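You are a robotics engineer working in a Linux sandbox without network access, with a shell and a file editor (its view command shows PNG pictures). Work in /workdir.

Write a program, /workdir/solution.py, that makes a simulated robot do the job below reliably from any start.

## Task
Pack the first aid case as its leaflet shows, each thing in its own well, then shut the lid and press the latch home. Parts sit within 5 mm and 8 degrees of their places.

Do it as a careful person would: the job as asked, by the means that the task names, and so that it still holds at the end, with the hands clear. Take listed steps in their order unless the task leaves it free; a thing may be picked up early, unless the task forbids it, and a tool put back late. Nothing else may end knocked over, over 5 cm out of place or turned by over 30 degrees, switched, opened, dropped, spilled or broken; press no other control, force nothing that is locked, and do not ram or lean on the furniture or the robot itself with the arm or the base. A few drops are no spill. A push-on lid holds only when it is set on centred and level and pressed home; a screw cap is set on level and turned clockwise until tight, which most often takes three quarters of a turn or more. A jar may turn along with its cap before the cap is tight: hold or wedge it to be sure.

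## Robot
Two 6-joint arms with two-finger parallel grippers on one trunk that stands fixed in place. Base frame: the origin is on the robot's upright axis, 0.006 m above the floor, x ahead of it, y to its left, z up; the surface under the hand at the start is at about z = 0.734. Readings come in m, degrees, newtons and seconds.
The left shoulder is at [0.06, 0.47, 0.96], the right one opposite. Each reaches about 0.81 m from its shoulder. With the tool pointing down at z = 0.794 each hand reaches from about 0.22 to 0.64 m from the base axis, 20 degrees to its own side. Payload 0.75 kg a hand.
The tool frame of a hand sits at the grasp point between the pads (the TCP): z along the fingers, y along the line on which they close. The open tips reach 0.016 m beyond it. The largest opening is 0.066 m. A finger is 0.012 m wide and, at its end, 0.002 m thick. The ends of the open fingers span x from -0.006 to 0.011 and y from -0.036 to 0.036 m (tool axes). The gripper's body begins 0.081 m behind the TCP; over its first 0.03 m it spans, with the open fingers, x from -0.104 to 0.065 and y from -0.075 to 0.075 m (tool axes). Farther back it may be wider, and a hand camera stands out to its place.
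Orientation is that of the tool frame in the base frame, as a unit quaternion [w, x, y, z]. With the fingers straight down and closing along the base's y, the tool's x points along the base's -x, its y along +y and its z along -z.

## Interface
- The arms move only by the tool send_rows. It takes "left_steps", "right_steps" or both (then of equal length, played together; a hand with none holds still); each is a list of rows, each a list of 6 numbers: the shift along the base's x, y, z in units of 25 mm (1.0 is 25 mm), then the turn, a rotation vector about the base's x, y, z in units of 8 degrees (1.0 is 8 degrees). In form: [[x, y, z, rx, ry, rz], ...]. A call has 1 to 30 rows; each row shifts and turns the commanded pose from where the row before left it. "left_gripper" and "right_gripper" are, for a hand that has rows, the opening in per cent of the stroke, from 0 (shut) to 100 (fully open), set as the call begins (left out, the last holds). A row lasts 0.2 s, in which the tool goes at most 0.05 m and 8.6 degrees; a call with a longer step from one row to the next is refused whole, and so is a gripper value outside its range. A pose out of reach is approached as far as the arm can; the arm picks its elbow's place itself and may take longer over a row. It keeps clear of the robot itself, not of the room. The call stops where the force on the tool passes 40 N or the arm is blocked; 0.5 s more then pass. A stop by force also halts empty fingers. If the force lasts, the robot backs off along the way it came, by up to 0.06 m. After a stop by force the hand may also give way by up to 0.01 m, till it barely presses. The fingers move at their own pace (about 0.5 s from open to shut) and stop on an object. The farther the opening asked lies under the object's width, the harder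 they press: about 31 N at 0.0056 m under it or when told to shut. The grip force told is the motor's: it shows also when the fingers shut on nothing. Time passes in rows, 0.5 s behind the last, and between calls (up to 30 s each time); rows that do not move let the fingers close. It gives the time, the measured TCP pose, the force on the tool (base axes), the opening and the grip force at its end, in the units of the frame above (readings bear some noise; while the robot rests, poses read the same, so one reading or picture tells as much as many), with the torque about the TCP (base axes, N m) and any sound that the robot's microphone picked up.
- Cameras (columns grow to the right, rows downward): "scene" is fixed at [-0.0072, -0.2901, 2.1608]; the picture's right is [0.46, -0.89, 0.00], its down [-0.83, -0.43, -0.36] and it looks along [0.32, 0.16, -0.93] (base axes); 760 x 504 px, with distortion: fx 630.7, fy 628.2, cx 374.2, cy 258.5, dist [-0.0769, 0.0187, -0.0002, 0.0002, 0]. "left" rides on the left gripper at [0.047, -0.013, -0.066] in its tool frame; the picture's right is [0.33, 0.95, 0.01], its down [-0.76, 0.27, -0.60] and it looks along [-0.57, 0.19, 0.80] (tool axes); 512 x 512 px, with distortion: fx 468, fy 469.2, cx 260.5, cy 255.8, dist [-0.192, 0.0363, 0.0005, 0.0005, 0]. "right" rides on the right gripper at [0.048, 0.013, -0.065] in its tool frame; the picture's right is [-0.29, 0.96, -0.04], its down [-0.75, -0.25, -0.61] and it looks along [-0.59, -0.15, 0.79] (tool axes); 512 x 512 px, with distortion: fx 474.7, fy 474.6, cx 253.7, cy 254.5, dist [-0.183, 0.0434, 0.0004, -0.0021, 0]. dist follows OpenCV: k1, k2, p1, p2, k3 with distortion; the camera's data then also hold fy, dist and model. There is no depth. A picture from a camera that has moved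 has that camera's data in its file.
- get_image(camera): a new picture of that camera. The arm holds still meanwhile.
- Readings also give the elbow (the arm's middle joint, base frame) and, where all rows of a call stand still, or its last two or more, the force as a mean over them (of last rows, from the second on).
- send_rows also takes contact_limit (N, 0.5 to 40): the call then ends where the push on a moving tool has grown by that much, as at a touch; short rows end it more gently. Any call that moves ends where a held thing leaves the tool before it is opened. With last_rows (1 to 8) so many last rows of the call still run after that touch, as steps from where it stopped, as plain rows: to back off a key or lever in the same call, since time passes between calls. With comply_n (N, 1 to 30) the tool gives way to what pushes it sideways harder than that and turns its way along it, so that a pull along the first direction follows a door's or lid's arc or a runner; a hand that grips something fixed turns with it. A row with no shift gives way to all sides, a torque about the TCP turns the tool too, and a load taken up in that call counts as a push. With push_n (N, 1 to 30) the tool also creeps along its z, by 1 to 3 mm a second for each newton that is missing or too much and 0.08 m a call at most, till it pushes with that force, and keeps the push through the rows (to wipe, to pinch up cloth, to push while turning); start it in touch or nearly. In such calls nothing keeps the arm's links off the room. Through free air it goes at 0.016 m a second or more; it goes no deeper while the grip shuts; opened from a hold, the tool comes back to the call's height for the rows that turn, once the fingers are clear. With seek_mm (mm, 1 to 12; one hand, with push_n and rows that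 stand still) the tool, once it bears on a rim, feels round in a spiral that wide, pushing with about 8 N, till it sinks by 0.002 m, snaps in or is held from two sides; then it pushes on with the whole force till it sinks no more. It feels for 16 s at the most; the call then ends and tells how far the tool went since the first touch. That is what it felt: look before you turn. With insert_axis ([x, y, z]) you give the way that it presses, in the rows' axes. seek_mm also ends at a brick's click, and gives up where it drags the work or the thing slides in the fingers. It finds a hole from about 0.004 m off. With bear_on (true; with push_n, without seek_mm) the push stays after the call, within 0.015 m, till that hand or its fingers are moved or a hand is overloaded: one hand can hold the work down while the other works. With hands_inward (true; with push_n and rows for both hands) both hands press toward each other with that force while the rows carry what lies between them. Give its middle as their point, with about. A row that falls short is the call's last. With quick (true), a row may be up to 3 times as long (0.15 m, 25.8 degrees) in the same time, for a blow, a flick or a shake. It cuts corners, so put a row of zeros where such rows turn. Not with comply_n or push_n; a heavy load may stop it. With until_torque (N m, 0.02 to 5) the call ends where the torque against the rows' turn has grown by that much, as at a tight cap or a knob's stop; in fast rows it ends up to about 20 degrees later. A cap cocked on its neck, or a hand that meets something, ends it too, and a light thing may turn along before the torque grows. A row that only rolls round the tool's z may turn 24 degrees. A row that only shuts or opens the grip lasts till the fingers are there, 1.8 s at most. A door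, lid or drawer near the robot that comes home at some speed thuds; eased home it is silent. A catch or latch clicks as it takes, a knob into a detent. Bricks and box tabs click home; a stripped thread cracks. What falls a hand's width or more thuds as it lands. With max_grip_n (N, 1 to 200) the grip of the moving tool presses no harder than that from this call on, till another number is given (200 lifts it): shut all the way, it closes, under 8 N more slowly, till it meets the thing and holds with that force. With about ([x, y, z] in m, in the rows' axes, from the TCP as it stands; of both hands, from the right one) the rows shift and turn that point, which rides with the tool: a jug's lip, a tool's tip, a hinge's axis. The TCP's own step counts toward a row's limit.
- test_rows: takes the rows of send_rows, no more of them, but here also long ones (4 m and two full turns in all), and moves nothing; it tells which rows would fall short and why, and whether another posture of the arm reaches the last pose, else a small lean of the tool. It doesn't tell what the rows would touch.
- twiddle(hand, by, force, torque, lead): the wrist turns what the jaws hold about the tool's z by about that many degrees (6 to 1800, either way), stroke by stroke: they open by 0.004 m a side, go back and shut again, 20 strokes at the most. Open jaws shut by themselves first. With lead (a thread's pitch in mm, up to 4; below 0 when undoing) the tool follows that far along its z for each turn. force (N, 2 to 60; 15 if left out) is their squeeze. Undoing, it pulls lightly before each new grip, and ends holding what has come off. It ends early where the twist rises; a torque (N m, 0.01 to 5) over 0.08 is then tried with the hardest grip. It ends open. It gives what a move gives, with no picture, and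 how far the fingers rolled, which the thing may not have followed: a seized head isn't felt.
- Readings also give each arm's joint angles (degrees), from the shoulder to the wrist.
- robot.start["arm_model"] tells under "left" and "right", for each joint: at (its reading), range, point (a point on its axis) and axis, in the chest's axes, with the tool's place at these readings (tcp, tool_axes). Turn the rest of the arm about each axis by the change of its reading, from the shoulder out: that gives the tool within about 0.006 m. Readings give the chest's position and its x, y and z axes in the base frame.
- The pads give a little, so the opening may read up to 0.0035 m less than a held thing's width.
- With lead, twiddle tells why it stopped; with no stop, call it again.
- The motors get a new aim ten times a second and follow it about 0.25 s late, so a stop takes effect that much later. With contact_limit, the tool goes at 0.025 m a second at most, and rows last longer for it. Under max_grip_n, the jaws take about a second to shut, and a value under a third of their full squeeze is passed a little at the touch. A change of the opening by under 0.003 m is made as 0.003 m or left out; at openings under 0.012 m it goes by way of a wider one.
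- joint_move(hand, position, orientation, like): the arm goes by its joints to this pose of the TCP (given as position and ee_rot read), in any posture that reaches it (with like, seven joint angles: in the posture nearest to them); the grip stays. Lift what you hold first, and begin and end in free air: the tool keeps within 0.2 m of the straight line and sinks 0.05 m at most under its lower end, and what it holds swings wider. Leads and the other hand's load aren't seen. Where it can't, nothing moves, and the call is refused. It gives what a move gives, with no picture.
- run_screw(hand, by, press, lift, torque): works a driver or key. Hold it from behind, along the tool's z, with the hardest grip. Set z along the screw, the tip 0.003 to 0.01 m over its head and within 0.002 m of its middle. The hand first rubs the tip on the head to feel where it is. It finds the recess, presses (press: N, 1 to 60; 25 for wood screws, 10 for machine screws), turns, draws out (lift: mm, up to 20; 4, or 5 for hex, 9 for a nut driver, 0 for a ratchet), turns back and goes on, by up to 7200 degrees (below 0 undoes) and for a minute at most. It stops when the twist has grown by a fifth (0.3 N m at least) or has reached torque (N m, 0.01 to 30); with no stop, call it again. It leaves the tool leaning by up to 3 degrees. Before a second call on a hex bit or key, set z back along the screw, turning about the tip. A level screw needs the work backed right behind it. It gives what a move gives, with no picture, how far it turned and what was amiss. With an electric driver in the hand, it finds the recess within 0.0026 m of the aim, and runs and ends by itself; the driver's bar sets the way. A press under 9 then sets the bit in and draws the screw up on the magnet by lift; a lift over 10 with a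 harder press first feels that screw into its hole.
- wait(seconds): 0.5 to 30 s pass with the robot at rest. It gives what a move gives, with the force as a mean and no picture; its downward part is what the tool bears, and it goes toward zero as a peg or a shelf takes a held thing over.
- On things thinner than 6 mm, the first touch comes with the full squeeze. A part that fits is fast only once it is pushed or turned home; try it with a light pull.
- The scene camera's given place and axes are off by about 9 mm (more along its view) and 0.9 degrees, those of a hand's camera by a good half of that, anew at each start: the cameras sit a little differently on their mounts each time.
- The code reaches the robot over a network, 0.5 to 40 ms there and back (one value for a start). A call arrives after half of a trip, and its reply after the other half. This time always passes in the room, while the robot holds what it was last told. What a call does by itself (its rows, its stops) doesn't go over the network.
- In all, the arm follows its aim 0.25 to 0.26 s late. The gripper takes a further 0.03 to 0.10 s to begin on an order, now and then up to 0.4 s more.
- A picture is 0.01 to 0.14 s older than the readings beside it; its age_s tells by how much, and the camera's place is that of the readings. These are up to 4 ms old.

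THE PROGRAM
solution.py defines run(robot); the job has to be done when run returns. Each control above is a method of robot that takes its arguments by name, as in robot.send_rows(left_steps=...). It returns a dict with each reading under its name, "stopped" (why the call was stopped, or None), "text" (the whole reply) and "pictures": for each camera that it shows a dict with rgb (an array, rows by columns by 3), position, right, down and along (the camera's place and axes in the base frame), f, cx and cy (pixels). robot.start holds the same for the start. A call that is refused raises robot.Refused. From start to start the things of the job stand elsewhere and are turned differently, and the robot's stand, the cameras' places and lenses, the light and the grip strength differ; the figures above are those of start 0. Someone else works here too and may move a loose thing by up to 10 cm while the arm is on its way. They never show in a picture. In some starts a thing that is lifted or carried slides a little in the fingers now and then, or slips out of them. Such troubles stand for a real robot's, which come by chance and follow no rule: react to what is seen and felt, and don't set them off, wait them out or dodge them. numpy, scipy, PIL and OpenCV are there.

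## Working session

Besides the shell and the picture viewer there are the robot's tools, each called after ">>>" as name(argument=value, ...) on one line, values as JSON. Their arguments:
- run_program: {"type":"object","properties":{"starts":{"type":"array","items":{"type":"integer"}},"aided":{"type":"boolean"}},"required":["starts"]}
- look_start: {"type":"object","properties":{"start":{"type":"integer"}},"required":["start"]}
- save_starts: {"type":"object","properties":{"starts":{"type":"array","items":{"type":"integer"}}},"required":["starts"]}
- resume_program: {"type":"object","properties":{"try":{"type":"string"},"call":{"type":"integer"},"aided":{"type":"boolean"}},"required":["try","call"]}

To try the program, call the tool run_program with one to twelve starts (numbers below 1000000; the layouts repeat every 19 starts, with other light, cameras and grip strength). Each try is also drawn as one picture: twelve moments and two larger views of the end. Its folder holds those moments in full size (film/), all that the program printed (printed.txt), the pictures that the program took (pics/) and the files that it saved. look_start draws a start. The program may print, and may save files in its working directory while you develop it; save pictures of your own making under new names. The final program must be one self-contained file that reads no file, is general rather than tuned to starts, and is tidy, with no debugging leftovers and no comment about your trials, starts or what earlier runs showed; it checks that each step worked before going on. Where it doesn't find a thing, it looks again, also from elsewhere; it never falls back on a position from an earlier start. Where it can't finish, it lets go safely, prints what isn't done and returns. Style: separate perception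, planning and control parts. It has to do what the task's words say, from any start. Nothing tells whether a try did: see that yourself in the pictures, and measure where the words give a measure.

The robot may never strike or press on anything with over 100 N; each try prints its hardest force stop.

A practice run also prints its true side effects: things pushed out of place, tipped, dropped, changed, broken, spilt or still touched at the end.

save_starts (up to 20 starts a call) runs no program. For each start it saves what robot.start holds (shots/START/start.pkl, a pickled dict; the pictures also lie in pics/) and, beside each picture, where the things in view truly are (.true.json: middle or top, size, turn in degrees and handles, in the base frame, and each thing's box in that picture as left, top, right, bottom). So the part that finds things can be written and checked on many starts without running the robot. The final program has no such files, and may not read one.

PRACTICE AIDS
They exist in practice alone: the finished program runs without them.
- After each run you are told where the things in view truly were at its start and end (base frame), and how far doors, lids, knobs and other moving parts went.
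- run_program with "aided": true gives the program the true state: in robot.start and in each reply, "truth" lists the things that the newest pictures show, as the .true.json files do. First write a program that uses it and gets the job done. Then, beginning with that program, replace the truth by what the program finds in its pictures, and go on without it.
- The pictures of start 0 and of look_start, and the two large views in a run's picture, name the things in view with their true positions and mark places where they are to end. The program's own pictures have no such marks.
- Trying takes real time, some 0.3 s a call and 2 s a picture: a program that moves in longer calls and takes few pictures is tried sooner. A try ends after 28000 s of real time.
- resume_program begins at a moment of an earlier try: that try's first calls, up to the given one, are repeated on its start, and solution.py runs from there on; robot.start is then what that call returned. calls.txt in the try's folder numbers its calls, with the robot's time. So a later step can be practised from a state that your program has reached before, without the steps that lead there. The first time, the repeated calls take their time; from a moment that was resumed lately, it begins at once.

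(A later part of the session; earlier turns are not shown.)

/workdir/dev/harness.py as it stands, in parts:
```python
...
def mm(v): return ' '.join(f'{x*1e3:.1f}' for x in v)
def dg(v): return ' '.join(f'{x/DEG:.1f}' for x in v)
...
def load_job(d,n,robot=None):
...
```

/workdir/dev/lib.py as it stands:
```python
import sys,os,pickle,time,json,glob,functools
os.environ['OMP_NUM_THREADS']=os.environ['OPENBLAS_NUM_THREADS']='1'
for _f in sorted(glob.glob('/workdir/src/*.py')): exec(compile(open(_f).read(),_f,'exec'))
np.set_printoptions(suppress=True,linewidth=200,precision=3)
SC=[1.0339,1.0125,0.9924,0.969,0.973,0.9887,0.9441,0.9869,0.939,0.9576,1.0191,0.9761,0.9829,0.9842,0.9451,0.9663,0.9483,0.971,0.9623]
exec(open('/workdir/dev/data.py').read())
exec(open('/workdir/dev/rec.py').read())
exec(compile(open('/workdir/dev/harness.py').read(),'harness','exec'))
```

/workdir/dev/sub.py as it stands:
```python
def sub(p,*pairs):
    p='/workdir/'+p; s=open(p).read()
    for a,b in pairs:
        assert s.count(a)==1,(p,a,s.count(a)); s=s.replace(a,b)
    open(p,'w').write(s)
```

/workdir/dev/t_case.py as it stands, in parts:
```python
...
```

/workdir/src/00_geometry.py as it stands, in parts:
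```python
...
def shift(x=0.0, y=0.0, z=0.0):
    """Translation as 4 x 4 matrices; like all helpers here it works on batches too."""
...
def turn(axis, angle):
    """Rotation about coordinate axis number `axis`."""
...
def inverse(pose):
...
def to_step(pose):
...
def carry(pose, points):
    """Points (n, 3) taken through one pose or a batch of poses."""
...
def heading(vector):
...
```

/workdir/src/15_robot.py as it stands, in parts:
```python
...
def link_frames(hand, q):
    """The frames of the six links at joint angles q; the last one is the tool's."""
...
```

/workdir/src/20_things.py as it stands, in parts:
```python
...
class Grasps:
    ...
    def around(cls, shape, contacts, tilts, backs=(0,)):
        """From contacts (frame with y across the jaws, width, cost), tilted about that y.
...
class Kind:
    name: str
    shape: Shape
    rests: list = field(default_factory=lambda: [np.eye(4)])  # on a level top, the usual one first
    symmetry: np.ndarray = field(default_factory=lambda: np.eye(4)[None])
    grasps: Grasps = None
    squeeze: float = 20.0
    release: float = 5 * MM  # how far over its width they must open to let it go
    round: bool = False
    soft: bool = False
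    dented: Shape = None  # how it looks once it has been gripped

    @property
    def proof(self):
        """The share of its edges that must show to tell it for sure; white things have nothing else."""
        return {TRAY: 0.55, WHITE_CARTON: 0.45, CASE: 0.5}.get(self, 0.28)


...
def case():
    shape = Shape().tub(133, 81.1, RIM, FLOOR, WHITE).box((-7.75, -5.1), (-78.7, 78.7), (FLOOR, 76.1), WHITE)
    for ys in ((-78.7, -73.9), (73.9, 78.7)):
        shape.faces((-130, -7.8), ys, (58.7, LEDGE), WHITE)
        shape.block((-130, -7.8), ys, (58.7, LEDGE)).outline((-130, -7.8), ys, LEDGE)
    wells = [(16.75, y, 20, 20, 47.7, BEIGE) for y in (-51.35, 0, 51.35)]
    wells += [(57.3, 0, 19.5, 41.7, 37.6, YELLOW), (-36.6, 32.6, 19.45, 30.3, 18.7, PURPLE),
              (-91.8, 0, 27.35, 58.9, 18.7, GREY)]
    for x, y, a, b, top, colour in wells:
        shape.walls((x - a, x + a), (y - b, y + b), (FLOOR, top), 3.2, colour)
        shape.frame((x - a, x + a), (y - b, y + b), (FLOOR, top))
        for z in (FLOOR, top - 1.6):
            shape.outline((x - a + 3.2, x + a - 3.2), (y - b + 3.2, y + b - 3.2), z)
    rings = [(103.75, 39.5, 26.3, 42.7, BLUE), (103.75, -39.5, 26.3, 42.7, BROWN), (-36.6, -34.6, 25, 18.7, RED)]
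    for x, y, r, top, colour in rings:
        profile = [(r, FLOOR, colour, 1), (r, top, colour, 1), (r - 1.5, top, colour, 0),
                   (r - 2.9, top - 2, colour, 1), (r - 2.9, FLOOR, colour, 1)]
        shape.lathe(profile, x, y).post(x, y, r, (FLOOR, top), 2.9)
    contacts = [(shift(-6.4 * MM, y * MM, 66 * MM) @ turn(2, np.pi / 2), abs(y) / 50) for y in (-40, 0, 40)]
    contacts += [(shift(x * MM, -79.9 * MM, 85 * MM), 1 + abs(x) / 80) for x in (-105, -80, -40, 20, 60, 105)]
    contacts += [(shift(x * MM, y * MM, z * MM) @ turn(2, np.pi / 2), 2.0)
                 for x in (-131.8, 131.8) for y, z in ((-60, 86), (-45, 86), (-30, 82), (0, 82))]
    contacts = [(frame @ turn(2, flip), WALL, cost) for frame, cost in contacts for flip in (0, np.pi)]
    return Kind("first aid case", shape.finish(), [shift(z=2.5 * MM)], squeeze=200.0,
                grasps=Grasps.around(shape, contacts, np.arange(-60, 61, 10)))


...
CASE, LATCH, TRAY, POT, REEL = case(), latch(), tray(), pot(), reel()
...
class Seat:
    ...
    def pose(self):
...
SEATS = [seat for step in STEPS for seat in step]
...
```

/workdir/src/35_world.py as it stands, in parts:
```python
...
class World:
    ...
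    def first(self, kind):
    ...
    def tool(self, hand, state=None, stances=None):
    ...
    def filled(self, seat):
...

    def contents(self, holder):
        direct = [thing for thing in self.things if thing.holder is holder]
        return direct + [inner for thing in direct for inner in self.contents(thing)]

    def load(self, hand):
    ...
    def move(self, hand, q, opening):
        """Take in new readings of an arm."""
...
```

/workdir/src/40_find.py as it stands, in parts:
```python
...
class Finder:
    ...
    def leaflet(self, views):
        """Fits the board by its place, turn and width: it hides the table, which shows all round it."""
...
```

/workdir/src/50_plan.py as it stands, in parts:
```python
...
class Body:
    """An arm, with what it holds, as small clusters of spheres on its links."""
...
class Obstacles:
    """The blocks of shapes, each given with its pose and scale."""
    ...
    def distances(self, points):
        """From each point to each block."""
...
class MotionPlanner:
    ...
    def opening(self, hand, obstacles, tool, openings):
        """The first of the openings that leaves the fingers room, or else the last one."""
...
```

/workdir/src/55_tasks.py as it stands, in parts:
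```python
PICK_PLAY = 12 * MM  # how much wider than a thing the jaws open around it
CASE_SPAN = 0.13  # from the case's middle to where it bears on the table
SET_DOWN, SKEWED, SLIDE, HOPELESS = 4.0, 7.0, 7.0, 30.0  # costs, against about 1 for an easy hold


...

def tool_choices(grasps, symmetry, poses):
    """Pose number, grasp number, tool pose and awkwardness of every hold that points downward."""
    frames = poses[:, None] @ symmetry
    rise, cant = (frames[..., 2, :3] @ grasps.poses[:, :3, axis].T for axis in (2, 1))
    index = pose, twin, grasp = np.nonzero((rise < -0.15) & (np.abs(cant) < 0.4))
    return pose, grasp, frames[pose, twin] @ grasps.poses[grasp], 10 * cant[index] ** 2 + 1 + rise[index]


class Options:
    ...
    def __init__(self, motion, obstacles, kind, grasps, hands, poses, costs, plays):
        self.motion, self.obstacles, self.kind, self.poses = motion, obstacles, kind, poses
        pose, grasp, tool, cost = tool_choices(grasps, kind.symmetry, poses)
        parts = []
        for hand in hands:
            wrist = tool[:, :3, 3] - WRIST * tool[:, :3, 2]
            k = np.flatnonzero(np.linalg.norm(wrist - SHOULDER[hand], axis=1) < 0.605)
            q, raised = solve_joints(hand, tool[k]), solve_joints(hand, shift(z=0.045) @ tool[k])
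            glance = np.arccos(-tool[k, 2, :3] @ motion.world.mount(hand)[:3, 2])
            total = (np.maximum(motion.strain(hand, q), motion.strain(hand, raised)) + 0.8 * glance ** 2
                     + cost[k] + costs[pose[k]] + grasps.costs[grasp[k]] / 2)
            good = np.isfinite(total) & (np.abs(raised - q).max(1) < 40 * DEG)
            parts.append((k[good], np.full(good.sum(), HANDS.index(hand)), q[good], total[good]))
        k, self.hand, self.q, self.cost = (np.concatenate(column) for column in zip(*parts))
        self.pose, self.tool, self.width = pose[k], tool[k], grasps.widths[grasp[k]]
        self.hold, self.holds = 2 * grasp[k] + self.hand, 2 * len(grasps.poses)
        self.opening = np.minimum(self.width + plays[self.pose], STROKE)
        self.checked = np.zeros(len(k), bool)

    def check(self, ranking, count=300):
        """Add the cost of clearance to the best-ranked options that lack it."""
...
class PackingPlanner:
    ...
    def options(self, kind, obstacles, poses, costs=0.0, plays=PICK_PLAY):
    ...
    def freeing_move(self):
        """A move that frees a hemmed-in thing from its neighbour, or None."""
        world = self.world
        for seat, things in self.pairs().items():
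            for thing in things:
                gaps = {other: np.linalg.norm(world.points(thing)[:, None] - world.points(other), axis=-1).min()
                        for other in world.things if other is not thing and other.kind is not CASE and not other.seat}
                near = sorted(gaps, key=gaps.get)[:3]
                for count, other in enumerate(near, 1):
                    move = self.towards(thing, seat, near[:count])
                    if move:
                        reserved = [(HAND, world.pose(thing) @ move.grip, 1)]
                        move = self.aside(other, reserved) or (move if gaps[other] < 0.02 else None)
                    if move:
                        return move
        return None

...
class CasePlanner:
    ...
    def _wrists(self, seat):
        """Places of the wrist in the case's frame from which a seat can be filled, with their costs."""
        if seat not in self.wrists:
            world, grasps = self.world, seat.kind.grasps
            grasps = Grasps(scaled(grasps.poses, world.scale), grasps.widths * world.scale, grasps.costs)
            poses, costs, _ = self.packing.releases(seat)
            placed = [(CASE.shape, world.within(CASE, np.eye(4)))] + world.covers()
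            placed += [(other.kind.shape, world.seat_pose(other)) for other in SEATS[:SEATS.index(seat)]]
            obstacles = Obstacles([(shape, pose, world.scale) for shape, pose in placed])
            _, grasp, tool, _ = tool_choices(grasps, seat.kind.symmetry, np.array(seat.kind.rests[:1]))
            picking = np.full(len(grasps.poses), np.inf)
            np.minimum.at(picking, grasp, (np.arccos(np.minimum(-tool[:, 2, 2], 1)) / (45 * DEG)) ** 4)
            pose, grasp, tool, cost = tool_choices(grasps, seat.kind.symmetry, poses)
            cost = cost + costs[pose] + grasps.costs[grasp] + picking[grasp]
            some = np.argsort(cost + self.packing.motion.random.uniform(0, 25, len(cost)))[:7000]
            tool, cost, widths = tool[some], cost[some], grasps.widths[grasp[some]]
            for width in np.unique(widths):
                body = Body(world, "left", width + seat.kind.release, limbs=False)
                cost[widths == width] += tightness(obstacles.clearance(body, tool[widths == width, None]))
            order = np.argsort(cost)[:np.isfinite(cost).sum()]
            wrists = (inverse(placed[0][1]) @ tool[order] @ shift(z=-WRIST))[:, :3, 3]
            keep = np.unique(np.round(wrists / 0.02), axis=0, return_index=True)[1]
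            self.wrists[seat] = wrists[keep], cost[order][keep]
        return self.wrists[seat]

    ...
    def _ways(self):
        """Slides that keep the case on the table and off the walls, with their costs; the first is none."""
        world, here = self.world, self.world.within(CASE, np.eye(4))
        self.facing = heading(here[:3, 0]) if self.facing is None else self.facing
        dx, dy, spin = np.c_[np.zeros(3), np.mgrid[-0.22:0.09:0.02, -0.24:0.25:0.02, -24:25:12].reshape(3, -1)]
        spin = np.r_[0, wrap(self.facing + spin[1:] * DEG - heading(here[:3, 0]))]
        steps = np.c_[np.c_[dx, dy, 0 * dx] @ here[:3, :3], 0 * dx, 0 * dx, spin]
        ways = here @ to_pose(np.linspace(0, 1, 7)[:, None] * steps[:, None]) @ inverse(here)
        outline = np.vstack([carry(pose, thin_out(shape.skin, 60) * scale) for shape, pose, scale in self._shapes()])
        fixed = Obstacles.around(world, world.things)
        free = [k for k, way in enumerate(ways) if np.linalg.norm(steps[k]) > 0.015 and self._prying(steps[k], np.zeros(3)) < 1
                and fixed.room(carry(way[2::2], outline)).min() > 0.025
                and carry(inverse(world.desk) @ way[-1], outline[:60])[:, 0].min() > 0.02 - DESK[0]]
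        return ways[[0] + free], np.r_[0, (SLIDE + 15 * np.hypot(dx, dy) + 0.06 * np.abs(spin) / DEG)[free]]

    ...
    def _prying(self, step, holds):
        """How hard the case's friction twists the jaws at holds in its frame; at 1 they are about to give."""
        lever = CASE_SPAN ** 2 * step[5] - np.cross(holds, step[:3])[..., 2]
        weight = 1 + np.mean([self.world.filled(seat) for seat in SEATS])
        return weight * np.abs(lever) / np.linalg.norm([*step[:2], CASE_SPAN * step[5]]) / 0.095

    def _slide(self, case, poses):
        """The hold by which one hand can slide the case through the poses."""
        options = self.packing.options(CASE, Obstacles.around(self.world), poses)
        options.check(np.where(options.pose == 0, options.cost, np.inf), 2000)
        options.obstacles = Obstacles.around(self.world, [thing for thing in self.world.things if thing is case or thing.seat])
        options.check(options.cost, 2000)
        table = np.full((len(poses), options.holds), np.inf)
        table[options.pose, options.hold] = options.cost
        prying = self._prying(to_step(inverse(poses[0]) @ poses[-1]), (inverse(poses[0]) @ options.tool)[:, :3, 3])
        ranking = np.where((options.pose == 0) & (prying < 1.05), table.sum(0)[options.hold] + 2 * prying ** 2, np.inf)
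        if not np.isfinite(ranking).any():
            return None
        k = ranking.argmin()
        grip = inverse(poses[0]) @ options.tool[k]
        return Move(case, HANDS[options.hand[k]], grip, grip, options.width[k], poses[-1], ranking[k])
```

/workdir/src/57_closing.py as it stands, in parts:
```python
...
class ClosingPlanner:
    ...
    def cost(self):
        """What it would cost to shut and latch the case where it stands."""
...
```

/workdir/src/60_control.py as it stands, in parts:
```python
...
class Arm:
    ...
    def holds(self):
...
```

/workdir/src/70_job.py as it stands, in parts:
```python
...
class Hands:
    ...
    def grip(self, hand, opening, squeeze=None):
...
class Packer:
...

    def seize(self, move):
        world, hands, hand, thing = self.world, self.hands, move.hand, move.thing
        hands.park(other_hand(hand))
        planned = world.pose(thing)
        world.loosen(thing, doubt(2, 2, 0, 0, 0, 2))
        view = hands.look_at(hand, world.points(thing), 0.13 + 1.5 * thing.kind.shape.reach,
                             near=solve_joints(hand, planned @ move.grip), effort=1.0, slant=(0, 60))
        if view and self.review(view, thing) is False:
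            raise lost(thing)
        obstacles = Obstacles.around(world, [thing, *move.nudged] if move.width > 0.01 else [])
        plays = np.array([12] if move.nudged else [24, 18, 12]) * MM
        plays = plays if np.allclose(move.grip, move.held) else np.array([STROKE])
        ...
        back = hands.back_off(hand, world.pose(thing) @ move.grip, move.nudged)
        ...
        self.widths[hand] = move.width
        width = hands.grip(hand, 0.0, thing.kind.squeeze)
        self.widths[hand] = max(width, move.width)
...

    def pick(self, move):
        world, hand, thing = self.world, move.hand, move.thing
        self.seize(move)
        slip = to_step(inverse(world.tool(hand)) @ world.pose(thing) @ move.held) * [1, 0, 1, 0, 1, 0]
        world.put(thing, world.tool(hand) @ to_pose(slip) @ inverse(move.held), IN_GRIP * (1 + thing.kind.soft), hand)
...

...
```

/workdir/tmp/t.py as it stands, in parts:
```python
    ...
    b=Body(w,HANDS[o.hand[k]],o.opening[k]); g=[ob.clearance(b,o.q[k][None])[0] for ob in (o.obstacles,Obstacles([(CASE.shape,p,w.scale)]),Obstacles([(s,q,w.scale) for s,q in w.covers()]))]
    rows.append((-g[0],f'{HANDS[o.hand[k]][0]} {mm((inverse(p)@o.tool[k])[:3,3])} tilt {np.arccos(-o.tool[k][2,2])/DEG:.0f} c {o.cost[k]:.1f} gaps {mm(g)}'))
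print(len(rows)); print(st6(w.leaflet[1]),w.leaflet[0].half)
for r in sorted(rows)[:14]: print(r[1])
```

```bash
cd /workdir && sed -n 1,98p src/15_robot.py; sed -i 's/sorted(rows)\[:14\]/[r for r in sorted(rows) if "-127.9" not in r[1]][:20]/' tmp/t.py; python3 tmp/t.py | tail -n +4
```

```text
HANDS = ("left", "right")
SHOULDER = {"left": np.array([0.06, 0.47, 0.96]), "right": np.array([0.06, -0.47, 0.96])}
MIRROR = {"left": np.array([-1, 1, 1, -1, 1, -1]), "right": np.ones(6)}
ELBOW, FOREARM, WRIST = (0.05955, 0.0, 0.3), 0.3, 0.1998
LOWEST = np.array([-100, -70, 27, -160, 11, -171]) * DEG
HIGHEST = np.array([100, 69.3, 165, 160, 122, 171]) * DEG
AXES = (2, 1, 1, 2, 1, 2)
MASSES = ((1, 0.80, (0.012, 0, 0.207)), (2, 0.79, (0, 0, 0.106)), (3, 0.32, (0, 0, -0.049)),
          (4, 0.41, (0.01, 0, 0.047)), (5, 0.72, (-0.01, 0, -0.1)))  # link, kg, centre
STROKE = 0.066
PAD = np.array([2.5, 0, 6]) * MM  # the middle of the pads in the tool frame
TIP = np.array([2.5, 0, 16]) * MM  # between the fingertips
DOWN = np.diag([-1.0, 1, -1, 1])
# Cross-sections of a finger: tool z, half its width, its inner and outer face from the pad.
FINGER = np.array([(-72, 20, 6, 28), (-52, 20, 6, 28), (-45, 29, 5, 28), (-35, 23, 4, 25),
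                   (-20, 17, 3, 18), (0, 10, 1, 8), (16, 5, 0, 2)])
PALM = (Shape().block((-21, 21), (-75, 75), (-97, -72)).block((-31, 31), (-75, 75), (-104, -90))
        .block((-32, 32), (-36, 36), (-215, -97)).block((-106, -25), (-22, 22), (-135, -96))
        .block((25, 66), (-28, 28), (-115, -88)))
LIMBS = {1: Shape().block((-45, 100), (-60, 60), (0, 345)), 2: Shape().block((-42, 42), (-48, 48), (-40, 330))}


def link_frames(hand, q):
    """The frames of the six links at joint angles q; the last one is the tool's."""
    before = (SHOULDER[hand], (0, 0, 0), ELBOW, (0, 0, FOREARM), (0, 0, 0), (0, 0, WRIST))
    frames = [np.eye(4)]
    for joint, (offset, axis) in enumerate(zip(before, AXES)):
        frames.append(frames[-1] @ shift(*offset) @ turn(axis, q[..., joint]))
    return np.stack(frames[1:], -3)


def tool_pose(hand, q):
    return link_frames(hand, q)[..., 5, :, :]


def solve_joints(hand, pose):
    """Joint angles, elbow up, for tool poses; out of reach the elbow comes out straight."""
    wrist = pose[..., :3, 3] - WRIST * pose[..., :3, 2] - SHOULDER[hand]
    upper, crank = np.linalg.norm(ELBOW), np.arctan2(ELBOW[0], ELBOW[2])
    span = np.linalg.norm(wrist, axis=-1)
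    rise = np.arccos(np.clip((upper ** 2 + span ** 2 - FOREARM ** 2) / (2 * upper * span), -1, 1))
    bend = np.arccos(np.clip((span ** 2 - upper ** 2 - FOREARM ** 2) / (2 * upper * FOREARM), -1, 1))
    waist, lean = heading(wrist), np.arccos(wrist[..., 2] / span) - rise
    rest = turn(1, -lean - bend) @ turn(2, -waist) @ pose
    return np.stack([waist, lean - crank, bend + crank, heading(rest[..., :3, 2]),
                     np.arccos(np.clip(rest[..., 2, 2], -1, 1)),
                     np.arctan2(rest[..., 2, 1], -rest[..., 2, 0])], -1)


def shoulder_gap(q):
    """How far the middle of the hand keeps from its own shoulder."""
    bend, swivel, pitch = q[..., 2], q[..., 3], q[..., 4]
    x = 0.15 * np.sin(pitch) * np.cos(swivel) + ELBOW[0] * np.cos(bend) - ELBOW[2] * np.sin(bend)
    z = 0.15 * np.cos(pitch) + FOREARM + ELBOW[0] * np.sin(bend) + ELBOW[2] * np.cos(bend)
    return np.sqrt(x ** 2 + (0.15 * np.sin(pitch) * np.sin(swivel)) ** 2 + z ** 2)


def weight_torques(hand, q):
    frames, torques = link_frames(hand, q), np.zeros(q.shape)
    for link, mass, centre in MASSES:
        place = carry(frames[..., link, :, :], np.array([centre]))[..., 0, :]
        for joint in range(link + 1):
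            moment = np.cross(place - frames[..., joint, :3, 3], -9.81 * mass * Z)
            torques[..., joint] += (moment * frames[..., joint, :3, AXES[joint]]).sum(-1)
    return torques


def finger_points(side, opening, heights):
    """Points (height, 5, 3) along the four long edges and the back of a finger."""
    half, inner, outer = (np.interp(heights, FINGER[:, 0], FINGER[:, k]) * MM for k in (1, 2, 3))
    rows = [np.c_[PAD[0] + k * half, side * (opening / 2 + face), np.asarray(heights) * MM]
            for k, face in ((-1, inner), (1, inner), (-1, outer), (0, outer), (1, outer))]
    return np.stack(rows, 1)


def hand_shape(opening, scale):
    """The gripper as the cameras see it, in the units of things of that scale."""
    shape, heights = Shape(), np.r_[-72, -52:17:4]
    for side in (-1, 1):
        for section, below in zip(finger_points(side, opening, heights[1:]) / MM, heights):
            low, high = np.r_[section.min(0)[:2], below], section.max(0)
            shape.faces(*np.c_[low, high] / scale, BLACK)
    for block in PALM.blocks / MM / scale:
        shape.faces(*np.c_[block[:3] - block[3:6], block[:3] + block[3:6]], BLACK)
    return shape.finish()


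def spheres_in(shape, radius):
    """Rows of centre and radius that fill the blocks of a shape."""
    rows = []
    for block in shape.blocks:
        inner = np.maximum(block[3:6] - 0.75 * radius, 0)
        grid = [middle + np.linspace(-half, half, int(np.ceil(half / (0.75 * radius))) + 1)
                for middle, half in zip(block[:3], inner)]
        rows += [(*centre, radius) for centre in itertools.product(*grid)]
    return np.array(rows)


r -102.7 -77.5 88.7 tilt 30 c 3.5 gaps -15.3 2.7 22.0
r -106.9 -77.5 86.3 tilt 30 c 2.3 gaps -15.3 2.9 22.0
r -79.5 -77.5 88.5 tilt 40 c 3.3 gaps -22.9 6.0 22.0
r -83.2 -77.5 85.4 tilt 40 c 2.0 gaps -23.4 6.0 22.0
r -80.5 -77.5 88.1 tilt 50 c 3.4 gaps -27.8 1.4 22.0
r -83.6 -77.5 84.3 tilt 50 c 1.8 gaps -28.7 1.5 22.0
r -6.2 41.7 69.6 tilt 50 c 2.4 gaps -32.8 -0.9 -32.8
r -6.2 4.3 68.7 tilt 20 c 1.6 gaps -33.0 5.9 -33.0
r -6.2 42.2 69.3 tilt 10 c 1.8 gaps -33.2 5.9 -33.2
r -6.2 44.8 65.9 tilt 50 c 0.9 gaps -33.4 -1.0 -33.4
r -6.2 42.6 69.0 tilt 60 c 3.0 gaps -33.6 -0.4 -33.6
r -6.2 45.1 64.8 tilt 60 c 1.1 gaps -34.0 -0.5 -34.0
r -6.2 37.4 70.2 tilt 10 c 2.8 gaps -35.0 5.9 -35.0
r -6.2 43.1 68.7 tilt 20 c 0.7 gaps -35.0 4.4 -35.0
r -6.2 -33.8 67.9 tilt 30 c 2.9 gaps -35.0 5.9 -35.0
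r -81.4 -77.5 87.5 tilt 60 c 4.0 gaps -35.7 0.1 22.0
r -83.9 -77.5 83.3 tilt 60 c 2.1 gaps -37.1 0.1 22.0
r -44.8 -77.5 84.3 tilt 50 c 3.3 gaps -38.5 6.0 22.0
r -6.2 38.5 70.3 tilt 20 c 1.4 gaps -39.3 4.3 -39.3
r -6.2 5.0 67.9 tilt 30 c 0.4 gaps -39.8 5.9 -39.8
```

```bash
cd /workdir && cat dev/lib.py | head -70; cat dev/t_plan.py | head -40
```

```text
import sys,os,pickle,time,json,glob,functools
os.environ['OMP_NUM_THREADS']=os.environ['OPENBLAS_NUM_THREADS']='1'
for _f in sorted(glob.glob('/workdir/src/*.py')): exec(compile(open(_f).read(),_f,'exec'))
np.set_printoptions(suppress=True,linewidth=200,precision=3)
SC=[1.0339,1.0125,0.9924,0.969,0.973,0.9887,0.9441,0.9869,0.939,0.9576,1.0191,0.9761,0.9829,0.9842,0.9451,0.9663,0.9483,0.971,0.9623]
exec(open('/workdir/dev/data.py').read())
exec(open('/workdir/dev/rec.py').read())
exec(compile(open('/workdir/dev/harness.py').read(),'harness','exec'))
exec(open('/workdir/dev/lib.py').read())
def first_ck(d): return min(int(f[:-4]) for f in os.listdir(f'/workdir/runs/{d}/ck'))
@hook(CasePlanner,'_rehearse')
def _(old,s,*a):
    global out
    r=old(s,*a); out+=f'{r[0]:.0f},'; return r
for d in sys.argv[1:]:
    d=d.split('/')[-1]; job=load_job(d,first_ck(d)); w=job.world; w.unknown=0; P=job.planner; C=CasePlanner(w,P); s=int(d.split('start')[1]); out=d+' '
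    for k in w.missing():
        for t in truths(s):
            if t['name']==k.name and all(np.linalg.norm(w.pose(o)[:2,3]-t['centre'][:2])>.03 for o in w.all(k)): p=item_pose(t,s); p[2,3]=w.table+k.rests[0][2,3]*w.scale; w.add(k,p,ON_TABLE); break
    def do(m):
        global out
        seat=m.goal if isinstance(m.goal,Seat) else None; tilt=np.arccos(-(w.pose(m.thing)@m.grip)[2,2])/DEG; p0=w.pose(m.thing)
        if seat: w.put(m.thing,w.seat_pose(seat),ON_TABLE,w.first(seat.holder)); m.thing.seat=seat
        else: w.put(m.thing,m.goal,ON_TABLE)
        out+=f'{short(m.thing.kind)}{"" if seat else "*"}:{m.hand[0]}{m.cost:.0f} '
        if m.thing.kind is CASE: out+=f'({mm((m.goal-p0)[:2,3])} {dg([to_step(m.goal@inverse(p0))[5]])}) '
    t0=time.time()
    for m in C.moves(): do(m)
    out+=f'[{time.time()-t0:.0f}s] '
    for _ in range(22):
        if all(w.filled(x) for x in SEATS): break
        m=P.packing_move()
        if not m: open(f'/workdir/tmp/stuck_{s}.pkl','wb').write(dumps(job))
        if not m: out+='F!'; m=P.freeing_move()
        if not m:
            out+='C!'; ms=C.moves(P.pairs()); m=ms and ms.pop()
            for x in ms: do(x)
        if not m: out+='STUCK'; break
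        do(m)
    print(out,f'[{time.time()-t0:.0f}s]',flush=True)
```

```bash
cd /workdir && cat > dev/t_holds.py <<'E'
exec(open('/workdir/dev/lib.py').read())
def first_ck(d): return min(int(f[:-4]) for f in os.listdir(f'/workdir/runs/{d}/ck'))
def layouts():
    L={}
    for d in sorted(glob.glob('/workdir/runs/*/ck')):
        d=d.split('/')[-2]
        if first_ck(d)<135 and int(d[:3])>=20: L[int(d.split('start')[1])%19]=d
    return dict(sorted(L.items()))
if __name__=='__main__':
  for s,d in layouts().items():
    job=load_job(d,first_ck(d)); w=job.world; w.unknown=0; P=job.planner; case=w.first(CASE); p=w.pose(case)
    o=P.options(CASE,Obstacles.around(w),[p]); o.check(o.cost,5000); ok=np.isfinite(o.cost)
    print(s,d,mm(p[:2,3]),dg([heading(p[:3,0])]),'leaflet',mm(w.leaflet[1][:2,3]),'holds',[int((ok&(o.hand==h)).sum()) for h in (0,1)],np.round(o.cost.min(initial=99),1))
E
python3 dev/t_holds.py
```

```text
0 030_start190 419.2 -29.4 177.0 leaflet 574.1 -365.1 holds [124, 50] 1.3
1 030_start191 457.3 -54.4 -79.9 leaflet 673.3 -367.8 holds [93, 162] 1.3
2 034_start192 390.7 -266.4 -94.2 leaflet 711.8 -579.7 holds [7, 222] 1.4
3 030_start193 490.6 -25.3 161.0 leaflet 625.5 -385.1 holds [81, 11] 1.9
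4 044_start213 545.3 17.2 30.7 leaflet 679.7 -315.7 holds [0, 72] 2.3
5 034_start195 517.2 -53.8 -48.9 leaflet 682.9 -429.3 holds [60, 148] 2.0
6 034_start196 467.1 -239.2 -87.6 leaflet 688.3 -588.7 holds [1, 206] 1.3
7 034_start197 498.7 55.1 164.5 leaflet 699.0 -249.7 holds [113, 0] 1.5
8 034_start198 514.7 0.2 -30.8 leaflet 667.1 -312.0 holds [63, 104] 1.5
9 044_start218 385.1 -35.3 -83.4 leaflet 679.1 -313.7 holds [118, 161] 1.3
10 043_start200 568.0 -4.9 -3.7 leaflet 679.9 -349.2 holds [8, 76] 2.0
11 043_start201 466.4 75.0 -95.0 leaflet 647.5 -210.1 holds [154, 71] 1.3
12 043_start202 470.3 -167.6 -89.1 leaflet 628.7 -554.6 holds [29, 198] 1.2
13 043_start203 516.3 21.4 -178.7 leaflet 715.0 -376.4 holds [98, 10] 1.5
14 043_start204 557.5 -33.5 172.8 leaflet 654.3 -433.3 holds [53, 8] 2.0
15 044_start205 553.6 -26.2 -80.2 leaflet 704.6 -377.4 holds [60, 82] 1.5
16 044_start206 517.5 -42.7 4.5 leaflet 630.8 -405.2 holds [2, 114] 1.4
17 044_start207 594.4 -106.9 78.9 leaflet 530.6 -473.5 holds [0, 0] 99.0
18 044_start208 466.3 -49.8 -88.0 leaflet 747.0 -375.4 holds [89, 142] 1.3
```

```bash
cd /workdir && cat > tmp/e.py <<'E'
exec(open('dev/sub.py').read())
sub('src/20_things.py',('''    contacts = [(frame @ turn(2, flip), WALL, cost) for frame, cost in contacts for flip in (0, np.pi)]''',
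'''    contacts = [(frame @ turn(0, cant * DEG) @ turn(2, flip), WALL + 0.45 * abs(cant), cost + 0.3 * abs(cant))
                for frame, cost in contacts for flip in (0, np.pi) for cant in (0, -12, 12)]'''))
E
python3 tmp/e.py; python3 dev/t_holds.py | cut -d' ' -f1,9- | tr '\n' ';'; sed -i 's/\[r for r in sorted(rows) if "-127.9" not in r\[1\]\]\[:20\]/sorted(rows)[:10]/; s/ c {o.cost/ cant {o.tool[k][2,1]:.2f} lean {(inverse(p)@o.tool[k])[0,2]:.2f} c {o.cost/' tmp/t.py; python3 tmp/t.py | tail -n +4; grep -n "def tightness" -A4 src/50_plan.py
```

```text
0 holds [295, 119] 1.3;1 holds [215, 355] 1.3;2 holds [20, 495] 1.4;3 holds [205, 22] 1.9;4 holds [0, 161] 2.3;5 holds [125, 357] 2.0;6 holds [6, 467] 1.3;7 holds [270, 1] 1.5;8 holds [149, 233] 1.5;9 holds [287, 383] 1.3;10 holds [29, 192] 2.0;11 holds [352, 177] 1.3;12 holds [89, 447] 1.2;13 holds [247, 28] 1.5;14 holds [140, 25] 2.0;15 holds [163, 204] 1.5;16 holds [10, 282] 1.4;17 holds [0, 0] 99.0;18 holds [226, 337] 1.3;r -129.2 -28.3 85.7 tilt 32 cant 0.21 lean 0.18 c 4.5 gaps -1.8 6.1 5.3
r -127.9 -28.3 85.8 tilt 30 cant -0.00 lean -0.00 c 2.1 gaps -2.8 6.0 -2.8
r -129.2 -42.8 89.6 tilt 32 cant 0.21 lean 0.18 c 4.4 gaps -6.0 6.1 20.3
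r -127.9 -42.8 89.7 tilt 30 cant -0.00 lean -0.00 c 2.1 gaps -6.4 6.0 4.6
r -129.2 -0.3 85.7 tilt 23 cant 0.21 lean 0.20 c 4.0 gaps -8.2 6.1 -8.2
r -127.9 -0.3 85.9 tilt 20 cant -0.00 lean -0.00 c 1.7 gaps -8.9 6.0 -8.9
r -129.0 3.4 84.7 tilt 16 cant -0.21 lean 0.20 c 3.5 gaps -9.7 6.2 -8.7
r -127.9 -2.4 85.4 tilt 0 cant -0.00 lean 0.00 c 1.5 gaps -10.7 6.0 22.0
r -127.9 -31.5 85.4 tilt 0 cant -0.00 lean 0.00 c 2.7 gaps -11.0 6.0 22.0
r -127.9 -57.4 89.7 tilt 30 cant -0.00 lean -0.00 c 2.1 gaps -11.0 6.0 12.5
25:def tightness(gap):
26-    return np.where(gap > 0, 8 * np.exp(-np.abs(gap) / 0.003), np.inf)
27-
28-
29-class Body:
```

```bash
cd /workdir && cat >> tmp/t.py <<'E'
g=np.array([-r[0] for r in rows])
for k in np.argsort(-g)[[0,2,7]]:
    h=HANDS[o.hand[k]]; b=Body(w,h,o.opening[k]); F=link_frames(h,o.q[k])[b.links]; pts=carry(F,b.spheres[...,:3]); D=o.obstacles.distances(pts)-b.spheres[...,3:]
    c,s,bl=np.unravel_index(D.argmin(),D.shape); print('link',b.links[c],mm(b.spheres[c,s]),'at',mm(pts[c,s]),'block',mm(inverse(o.obstacles.to_local[bl].astype(float))[:3,3]),mm(o.obstacles.sizes[bl]),dg(o.q[k]))
E
python3 tmp/t.py | tail -n 3; python3 - <<'E'
import json,glob
for f in glob.glob('/workdir/shots/17/pics/*scene*.true.json'):
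    T=json.load(open(f)); T=T if isinstance(T,list) else T.get('things',T)
    for t in T:
        if 'leaf' in t['name'] or 'case' in t['name']: print(t)
E
cp shots/17/pics/000_scene.png tmp/show.png
```

```text
link 5 2.5 -27.4 -19.2 0.0 at 579.9 -266.2 830.1 block 606.0 -471.1 867.6 156.7 209.0 2.0 0.0 0.0 26.4 38.6 85.3 -21.1 26.8 57.2
link 5 -97.8 13.8 -104.2 13.0 at 640.4 -263.3 963.7 block 606.0 -471.1 867.6 156.7 209.0 2.0 0.0 0.0 25.4 40.1 81.5 -18.6 28.7 53.8
link 5 -65.5 -13.8 -115.5 13.0 at 633.7 -258.9 936.0 block 606.0 -471.1 867.6 156.7 209.0 2.0 0.0 0.0 24.9 52.4 52.2 -0.0 75.4 36.0
{'name': 'first aid case', 'centre': [0.594, -0.108, 0.782], 'size': [0.258, 0.171, 0.093], 'yaw': 79.0, 'tilt': 0, 'foot_top_z': [0.736, 0.828], 'box': [299, 117, 436, 211]}
{'name': 'case lid', 'centre': [0.459, -0.081, 0.899], 'handles': [[0.471, -0.001, 0.982]], 'moves': 'turns', 'axis': [-0.19, -0.98, 0.0], 'pivot': [0.514, -0.092, 0.831], 'now': 110.0, 'shut_open': [0.0, 110.0], 'box': [277, 178, 426, 220]}
```

View /workdir/tmp/show.png

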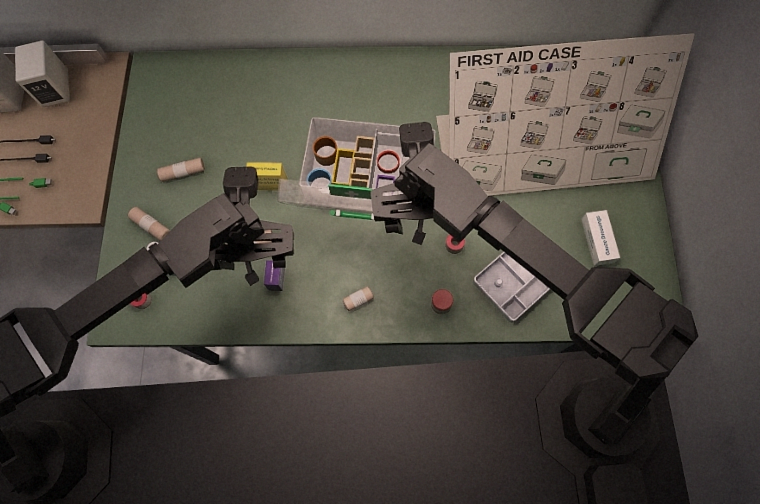

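```bash
cd /workdir && cat > tmp/e.py <<'E'
exec(open('dev/sub.py').read())
sub('src/20_things.py',('''    contacts += [(shift(x * MM, y * MM, z * MM) @ turn(2, np.pi / 2), 2.0)
                 for x in (-131.8, 131.8) for y, z in ((-60, 86), (-45, 86), (-30, 82), (0, 82))]''','''    contacts += [(shift(x * MM, y * MM, (82 + abs(y) / 15) * MM) @ turn(2, np.pi / 2), 2.0)
                 for x in (-131.8, 131.8) for y in (-60, -40, -20, 0, 20, 35, 50)]'''))
E
python3 tmp/e.py; python3 dev/t_holds.py | cut -d' ' -f1,9- | tr '\n' ';'; python3 tmp/t.py | tail -n +4
```

```text
0 holds [322, 159] 1.3;1 holds [253, 395] 1.3;2 holds [19, 553] 1.4;3 holds [245, 33] 1.9;4 holds [3, 201] 2.3;5 holds [153, 381] 2.0;6 holds [6, 534] 1.3;7 holds [311, 3] 1.5;8 holds [193, 246] 1.5;9 holds [333, 429] 1.3;10 holds [40, 223] 2.0;11 holds [388, 220] 1.3;12 holds [109, 503] 1.2;13 holds [284, 41] 1.5;14 holds [178, 37] 2.0;15 holds [202, 238] 1.5;16 holds [14, 325] 1.4;17 holds [0, 0] 99.0;18 holds [271, 386] 1.3;r -129.1 49.9 88.8 tilt 16 cant -0.21 lean 0.20 c 3.8 gaps -1.8 6.2 -1.5
r -129.2 -38.0 88.3 tilt 32 cant 0.21 lean 0.18 c 4.4 gaps -2.4 6.1 15.3
r -127.9 -38.0 88.4 tilt 30 cant -0.00 lean -0.00 c 2.1 gaps -2.7 6.0 1.8
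r -129.2 -18.6 87.0 tilt 32 cant 0.21 lean 0.18 c 4.5 gaps -3.4 6.1 -3.4
r -127.9 -18.6 87.1 tilt 30 cant -0.00 lean -0.00 c 2.1 gaps -4.4 6.0 -4.4
r -129.1 36.4 87.5 tilt 12 cant -0.21 lean 0.21 c 3.6 gaps -4.7 6.3 -4.7
r -129.1 50.9 88.5 tilt 12 cant -0.21 lean 0.21 c 3.6 gaps -4.7 6.3 -4.7
r -129.0 51.9 88.0 tilt 16 cant -0.21 lean 0.20 c 3.5 gaps -8.1 6.2 -8.1
r -129.2 -0.3 85.7 tilt 23 cant 0.21 lean 0.20 c 4.0 gaps -8.2 6.1 -8.2
r -129.0 22.8 86.0 tilt 16 cant -0.21 lean 0.20 c 3.5 gaps -8.7 6.2 -8.7
link 5 59.6 15.6 -79.5 21.0 at 586.0 -266.7 887.1 block 606.0 -471.1 867.6 156.7 209.0 2.0 0.0 0.0 22.3 43.8 69.6 16.5 69.3 -153.9
link 5 -97.8 -13.8 -104.2 13.0 at 636.2 -259.4 962.7 block 606.0 -471.1 867.6 156.7 209.0 2.0 0.0 0.0 29.1 43.3 74.8 -28.9 41.9 58.6
link 5 -81.6 -13.8 -104.2 13.0 at 420.9 -209.2 912.4 block 470.3 -82.4 897.7 129.0 78.8 21.1 0.0 0.0 27.1 33.5 89.1 4.5 42.2 -143.7
```

```bash
cd /workdir && cat > tmp/e.py <<'E'
exec(open('dev/sub.py').read())
sub('src/20_things.py',('''for y in (-60, -40, -20, 0, 20, 35, 50)]''','''for y in (-45, -20, 0, 25, 50)]'''),
('''WALL + 0.45 * abs(cant), cost + 0.3 * abs(cant))
                for frame, cost in contacts for flip in (0, np.pi) for cant in (0, -12, 12)]''','''WALL + 0.4 * abs(cant), cost + 0.12 * abs(cant))
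                for frame, cost in contacts for flip in (0, np.pi) for cant in (0, -16, 16, -32, 32)]'''),
('''    soft: bool = False
''','''    soft: bool = False
    cant: float = 0.4  # how far off level the jaws may close on it
'''),
('''[shift(z=2.5 * MM)], squeeze=200.0,''','''[shift(z=2.5 * MM)], squeeze=200.0, cant=0.6,'''))
sub('src/55_tasks.py',('''def tool_choices(grasps, symmetry, poses):''','''def tool_choices(kind, grasps, poses):'''),
('''    frames = poses[:, None] @ symmetry
''','''    frames = poses[:, None] @ kind.symmetry
'''),('''(np.abs(cant) < 0.4))''','''(np.abs(cant) < kind.cant))'''),
('''tool_choices(grasps, kind.symmetry, poses)''','''tool_choices(kind, grasps, poses)'''),
('''tool_choices(grasps, seat.kind.symmetry, np.array(seat.kind.rests[:1]))''','''tool_choices(seat.kind, grasps, np.array(seat.kind.rests[:1]))'''),
('''tool_choices(grasps, seat.kind.symmetry, poses)''','''tool_choices(seat.kind, grasps, poses)'''),
('''CASE_SPAN = 0.13  # from the case's middle to where it bears on the table
''','''CASE_SPAN = 0.13  # from the case's middle to where it bears on the table
WEDGED = 5 * MM  # a wall that keeps the jaws farther apart than this stands aslant between them
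'''),
('''        free = [k for k, way in enumerate(ways) if np.linalg.norm(steps[k]) > 0.015 and self._prying(steps[k], np.zeros(3)) < 1
''','''        holds = self.packing.options(CASE, Obstacles.around(world, world.loose()), [here])
        holds.check(holds.cost, 3000)
        wrists, shoulders = (holds.tool @ shift(z=-WRIST))[:, :3, 3], np.array(list(SHOULDER.values()))[holds.hand]
        free = [k for k, way in enumerate(ways) if np.linalg.norm(steps[k]) > 0.015
                and np.any(np.isfinite(holds.cost) & (self._prying(steps[k], holds) < 1)
                           & (np.linalg.norm(carry(way[-1], wrists) - shoulders, axis=1) < 0.595))
'''),
('''        """How hard the case's friction twists the jaws at holds in its frame; at 1 they are about to give."""
        lever = CASE_SPAN ** 2 * step[5] - np.cross(holds, step[:3])[..., 2]
        weight = 1 + np.mean([self.world.filled(seat) for seat in SEATS])
        return weight * np.abs(lever) / np.linalg.norm([*step[:2], CASE_SPAN * step[5]]) / 0.095
''','''        """How hard the case's friction twists the jaws in each of the holds; at 1 they are about to give."""
        lever = CASE_SPAN ** 2 * step[5] - np.cross(carry(inverse(holds.poses[0]), holds.tool[:, :3, 3]), step[:3])[:, 2]
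        weight = 1 + np.mean([self.world.filled(seat) for seat in SEATS])
        strength = np.where(holds.width > WEDGED, 0.045, 0.095)
        return weight * np.abs(lever) / np.linalg.norm([*step[:2], CASE_SPAN * step[5]]) / strength
'''),
('''to_step(inverse(poses[0]) @ poses[-1]), (inverse(poses[0]) @ options.tool)[:, :3, 3])''','''to_step(inverse(poses[0]) @ poses[-1]), options)'''),
('''        options.check(options.cost, 2000)
''','''        options.check(np.where(np.isin(options.hold, options.hold[(options.pose == 0) & np.isfinite(options.cost)]), 0, np.inf), 4000)
'''),
('''                        for other in world.things if other is not thing and other.kind is not CASE and not other.seat}''','''                        for other in world.loose() if other is not thing}'''))
sub('src/35_world.py',('''    def contents(self, holder):''','''    def loose(self):
        return [thing for thing in self.things if thing.kind is not CASE and not thing.seat]

    def contents(self, holder):'''))
sub('src/70_job.py',('''    def seize(self, move):''','''    def seize(self, move, squeeze):'''),('''hands.grip(hand, 0.0, thing.kind.squeeze)''','''hands.grip(hand, 0.0, squeeze)'''),
('''        self.seize(move)
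        slip =''','''        self.seize(move, thing.kind.squeeze)
        slip ='''),
('''        self.seize(move)
        grip, before''','''        self.seize(move, 15.0 if move.width > WEDGED else CASE.squeeze)  # a hard grip aslant would tip it
        grip, before'''))
E
python3 tmp/e.py; time python3 dev/t_holds.py | cut -d' ' -f1,9- | tr '\n' ';';  timeout 500 python3 dev/t_case.py 044_start207 104 2>&1 | head -30 | cut -c1-200
```

```text
0 holds [264, 124] 1.3;1 holds [199, 330] 1.3;2 holds [25, 465] 1.4;3 holds [213, 30] 1.9;4 holds [4, 176] 2.3;5 holds [125, 310] 2.0;6 holds [16, 455] 1.3;7 holds [268, 5] 1.5;8 holds [180, 262] 1.5;9 holds [274, 370] 1.3;10 holds [44, 207] 2.0;11 holds [306, 201] 1.3;12 holds [113, 427] 1.2;13 holds [247, 34] 1.5;14 holds [173, 34] 2.0;15 holds [185, 211] 1.5;16 holds [15, 280] 1.4;17 holds [0, 1] 6.1;18 holds [245, 334] 1.3;-60.0 -120.0 24.0 ['reel'] inf []
-20.0 -180.0 12.0 ['reel'] inf []
-60.0 -200.0 24.0 ['reel'] inf []
-20.0 -120.0 12.0 ['reel'] inf []
-20.0 -60.0 12.0 ['reel'] inf []
-60.0 60.0 -24.0 ['yello', 'long'] 347 ['3', '5', '14'] white8 purpl9 pot3 yello- long11 long11 long7 sali6 anti8 tray1 short17 reel7 reel1
-0.0 0.0 0.0 [] 309 [] white10 purpl8 pot3 yello- long13 long11 long12 sali7 anti9 tray1 short11 reel7 reel3
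[] 36
real	0m2.324s
user	0m2.155s
sys	0m0.135s
```

```bash
cd /workdir && sed -i 's/Obstacles.around(w),\[p\]/Obstacles.around(w,w.loose()),[p]/; s/for r in sorted(rows)\[:10\]/for r in sorted(rows)[:3]+[r for r in sorted(rows) if r[1][0]=="l"][:10]/' tmp/t.py; python3 tmp/t.py | tail -n +4 | head -13; python3 - <<'E'
exec(open('/workdir/dev/lib.py').read())
from collections import Counter
print(Counter(np.round(CASE.grasps.widths*1e3).tolist()))
E
```

```text
r -129.5 50.9 88.4 tilt 16 cant -0.28 lean 0.28 c 3.2 gaps 3.0 5.9 3.0
r -129.3 51.9 87.9 tilt 19 cant -0.28 lean 0.27 c 3.1 gaps -1.5 5.7 -1.5
r -129.6 49.9 88.7 tilt 19 cant -0.28 lean 0.27 c 3.4 gaps -2.0 5.7 7.3
l 128.9 29.3 84.9 tilt 34 cant 0.28 lean -0.24 c 3.5 gaps -12.2 5.6 -12.2
l 129.1 52.8 87.2 tilt 25 cant 0.28 lean -0.26 c 3.8 gaps -13.0 5.6 -13.0
l 129.6 48.2 88.8 tilt 25 cant -0.28 lean -0.26 c 4.8 gaps -15.5 5.6 -15.5
l 128.7 5.6 82.3 tilt 43 cant 0.28 lean -0.21 c 3.6 gaps -16.2 5.7 -16.2
l 128.7 -13.8 83.6 tilt 43 cant 0.28 lean -0.21 c 5.8 gaps -19.0 5.7 -19.0
l 129.6 25.1 87.2 tilt 34 cant -0.28 lean -0.24 c 4.4 gaps -19.3 5.6 -19.3
l 128.9 -37.6 84.1 tilt 57 cant 0.53 lean -0.34 c 9.3 gaps -20.0 0.2 -20.0
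l 128.7 29.9 84.0 tilt 43 cant 0.28 lean -0.21 c 3.4 gaps -22.1 5.7 -22.1
l 128.4 -13.4 82.7 tilt 52 cant 0.28 lean -0.18 c 4.1 gaps -22.7 5.9 -22.7
l 129.5 26.1 87.0 tilt 43 cant -0.28 lean -0.21 c 4.5 gaps -23.5 5.7 -23.5
Counter({9.0: 364, 2.0: 355, 15.0: 97})
```

```bash
cd /workdir && cat > tmp/e.py <<'E'
exec(open('dev/sub.py').read())
sub('src/20_things.py',('''WALL + 0.4 * abs(cant), cost + 0.12 * abs(cant))
                for frame, cost in contacts for flip in (0, np.pi) for cant in (0, -16, 16, -32, 32)]''','''WALL + 0.3 * abs(cant) + (cant / 11) ** 2, cost + 0.1 * abs(cant))
                for frame, cost in contacts for flip in (0, np.pi) for cant in range(-42, 43, 14)]'''),('cant=0.6','cant=0.7'))
E
python3 tmp/e.py; python3 tmp/t.py | tail -n +4 | head -13;time python3 dev/t_holds.py | cut -d' ' -f1,9- | tr '\n' ';';  timeout 500 python3 dev/t_case.py 044_start207 104 2>&1 | head -30 | cut -c1-200
```

```text
r -131.4 51.9 86.7 tilt 43 cant -0.67 lean 0.66 c 8.9 gaps 6.7 6.7 12.0
r -132.0 47.1 87.4 tilt 43 cant 0.67 lean 0.66 c 8.5 gaps 6.7 6.7 11.9
l 132.0 47.1 87.4 tilt 43 cant -0.67 lean -0.66 c 9.3 gaps 6.7 6.7 11.9
l 132.0 47.1 87.4 tilt 43 cant -0.67 lean -0.66 c 9.3 gaps 6.7 6.7 11.9
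l 132.1 24.0 85.9 tilt 46 cant -0.67 lean -0.63 c 9.2 gaps 6.4 6.4 10.4
l 132.1 -18.6 85.5 tilt 50 cant -0.67 lean -0.58 c 11.5 gaps 6.4 6.4 11.1
l 130.0 28.5 85.3 tilt 34 cant 0.47 lean -0.44 c 6.3 gaps 6.3 6.3 8.8
l 130.4 -14.4 83.7 tilt 50 cant 0.67 lean -0.58 c 11.3 gaps 5.9 6.4 5.9
l 132.1 48.2 87.5 tilt 46 cant -0.67 lean -0.63 c 8.8 gaps 2.1 6.4 2.1
l 132.1 0.8 84.2 tilt 50 cant -0.67 lean -0.58 c 9.4 gaps 1.6 6.4 1.6
l 132.1 25.1 85.8 tilt 50 cant -0.67 lean -0.58 c 9.3 gaps 1.1 6.4 1.1
l 130.8 24.0 86.7 tilt 34 cant -0.47 lean -0.44 c 7.6 gaps -3.0 6.3 -3.0
l 129.7 5.0 82.9 tilt 40 cant 0.47 lean -0.41 c 5.9 gaps -3.1 6.3 -3.1
0 holds [383, 152] 1.3;1 holds [298, 566] 1.3;2 holds [78, 797] 1.4;3 holds [369, 83] 1.9;4 holds [18, 321] 2.3;5 holds [224, 522] 2.0;6 holds [56, 718] 1.3;7 holds [470, 32] 1.5;8 holds [313, 501] 1.5;9 holds [447, 572] 1.3;10 holds [106, 377] 2.0;11 holds [492, 354] 1.3;12 holds [248, 736] 1.2;13 holds [397, 74] 1.5;14 holds [312, 100] 2.0;15 holds [331, 385] 1.5;16 holds [55, 471] 1.4;17 holds [5, 9] 7.3;18 holds [416, 529] 1.3;-160.0 220.0 24.0 ['purpl', 'yello', 'long', 'anti'] inf []
-140.0 160.0 24.0 ['purpl', 'yello', 'long', 'short'] 273 ['1', '3', '5', '5', '31'] white11 purpl13 pot4 yello1 long5 long5 long5 sali0 anti0 tray1 short13 reel2 reel2
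-60.0 -20.0 24.0 ['reel'] 290 ['2', '18'] white7 purpl9 pot4 yello- long16 long7 long12
-80.0 40.0 24.0 ['yello', 'short'] 292 ['3', '6', '19'] white8 purpl14 pot4 yello- long7 long4 long12
-60.0 -60.0 24.0 ['reel'] 256 ['2', '18'] white8 purpl9 pot5 yello11 long12 long12 long13 sali1 anti1 tray2 short12 reel7 reel5
-40.0 -20.0 12.0 [] 268 ['19'] white8 purpl9 pot4 yello- long12 long11
-80.0 80.0 -24.0 ['yello', 'long', 'short'] 285 ['3', '5', '6', '28'] white8 purpl15 pot3 yello-
-60.0 -100.0 24.0 ['reel'] 258 ['2', '19'] white- purpl10 pot6 yello9 long12
-120.0 100.0 24.0 ['purpl', 'yello', 'long', 'short'] 255 ['1', '3', '5', '5', '31'] white8 purpl7 pot4 yello1 long6 long4 long10 sali0 anti0 tray1 short10 reel4 reel1
-120.0 240.0 0.0 ['purpl', 'yello', 'long', 'sali', 'anti'] 255 ['1', '3', '6', '1', '2', '29'] white-
-20.0 -180.0 12.0 ['reel'] 304 ['2', '21'] white- purpl-
-20.0 -220.0 12.0 ['reel'] 300 ['2', '20'] white- purpl-
-40.0 -160.0 24.0 ['reel'] inf []
[('purpl', 'left', '(0.0 5.0 14.2 | 110.4 -110.4 29.6)'), ('yello', 'left', '(0.0 31.7 26.6 | 104.1 -104.1 37.9)'), ('long', 'left', '(-9.7 0.0 -28.6 | -0.0 90.0 0.0)'), ('short', 'right', '(-8.7 0.0 
real	0m2.923s
user	0m2.821s
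sys	0m0.074s
```

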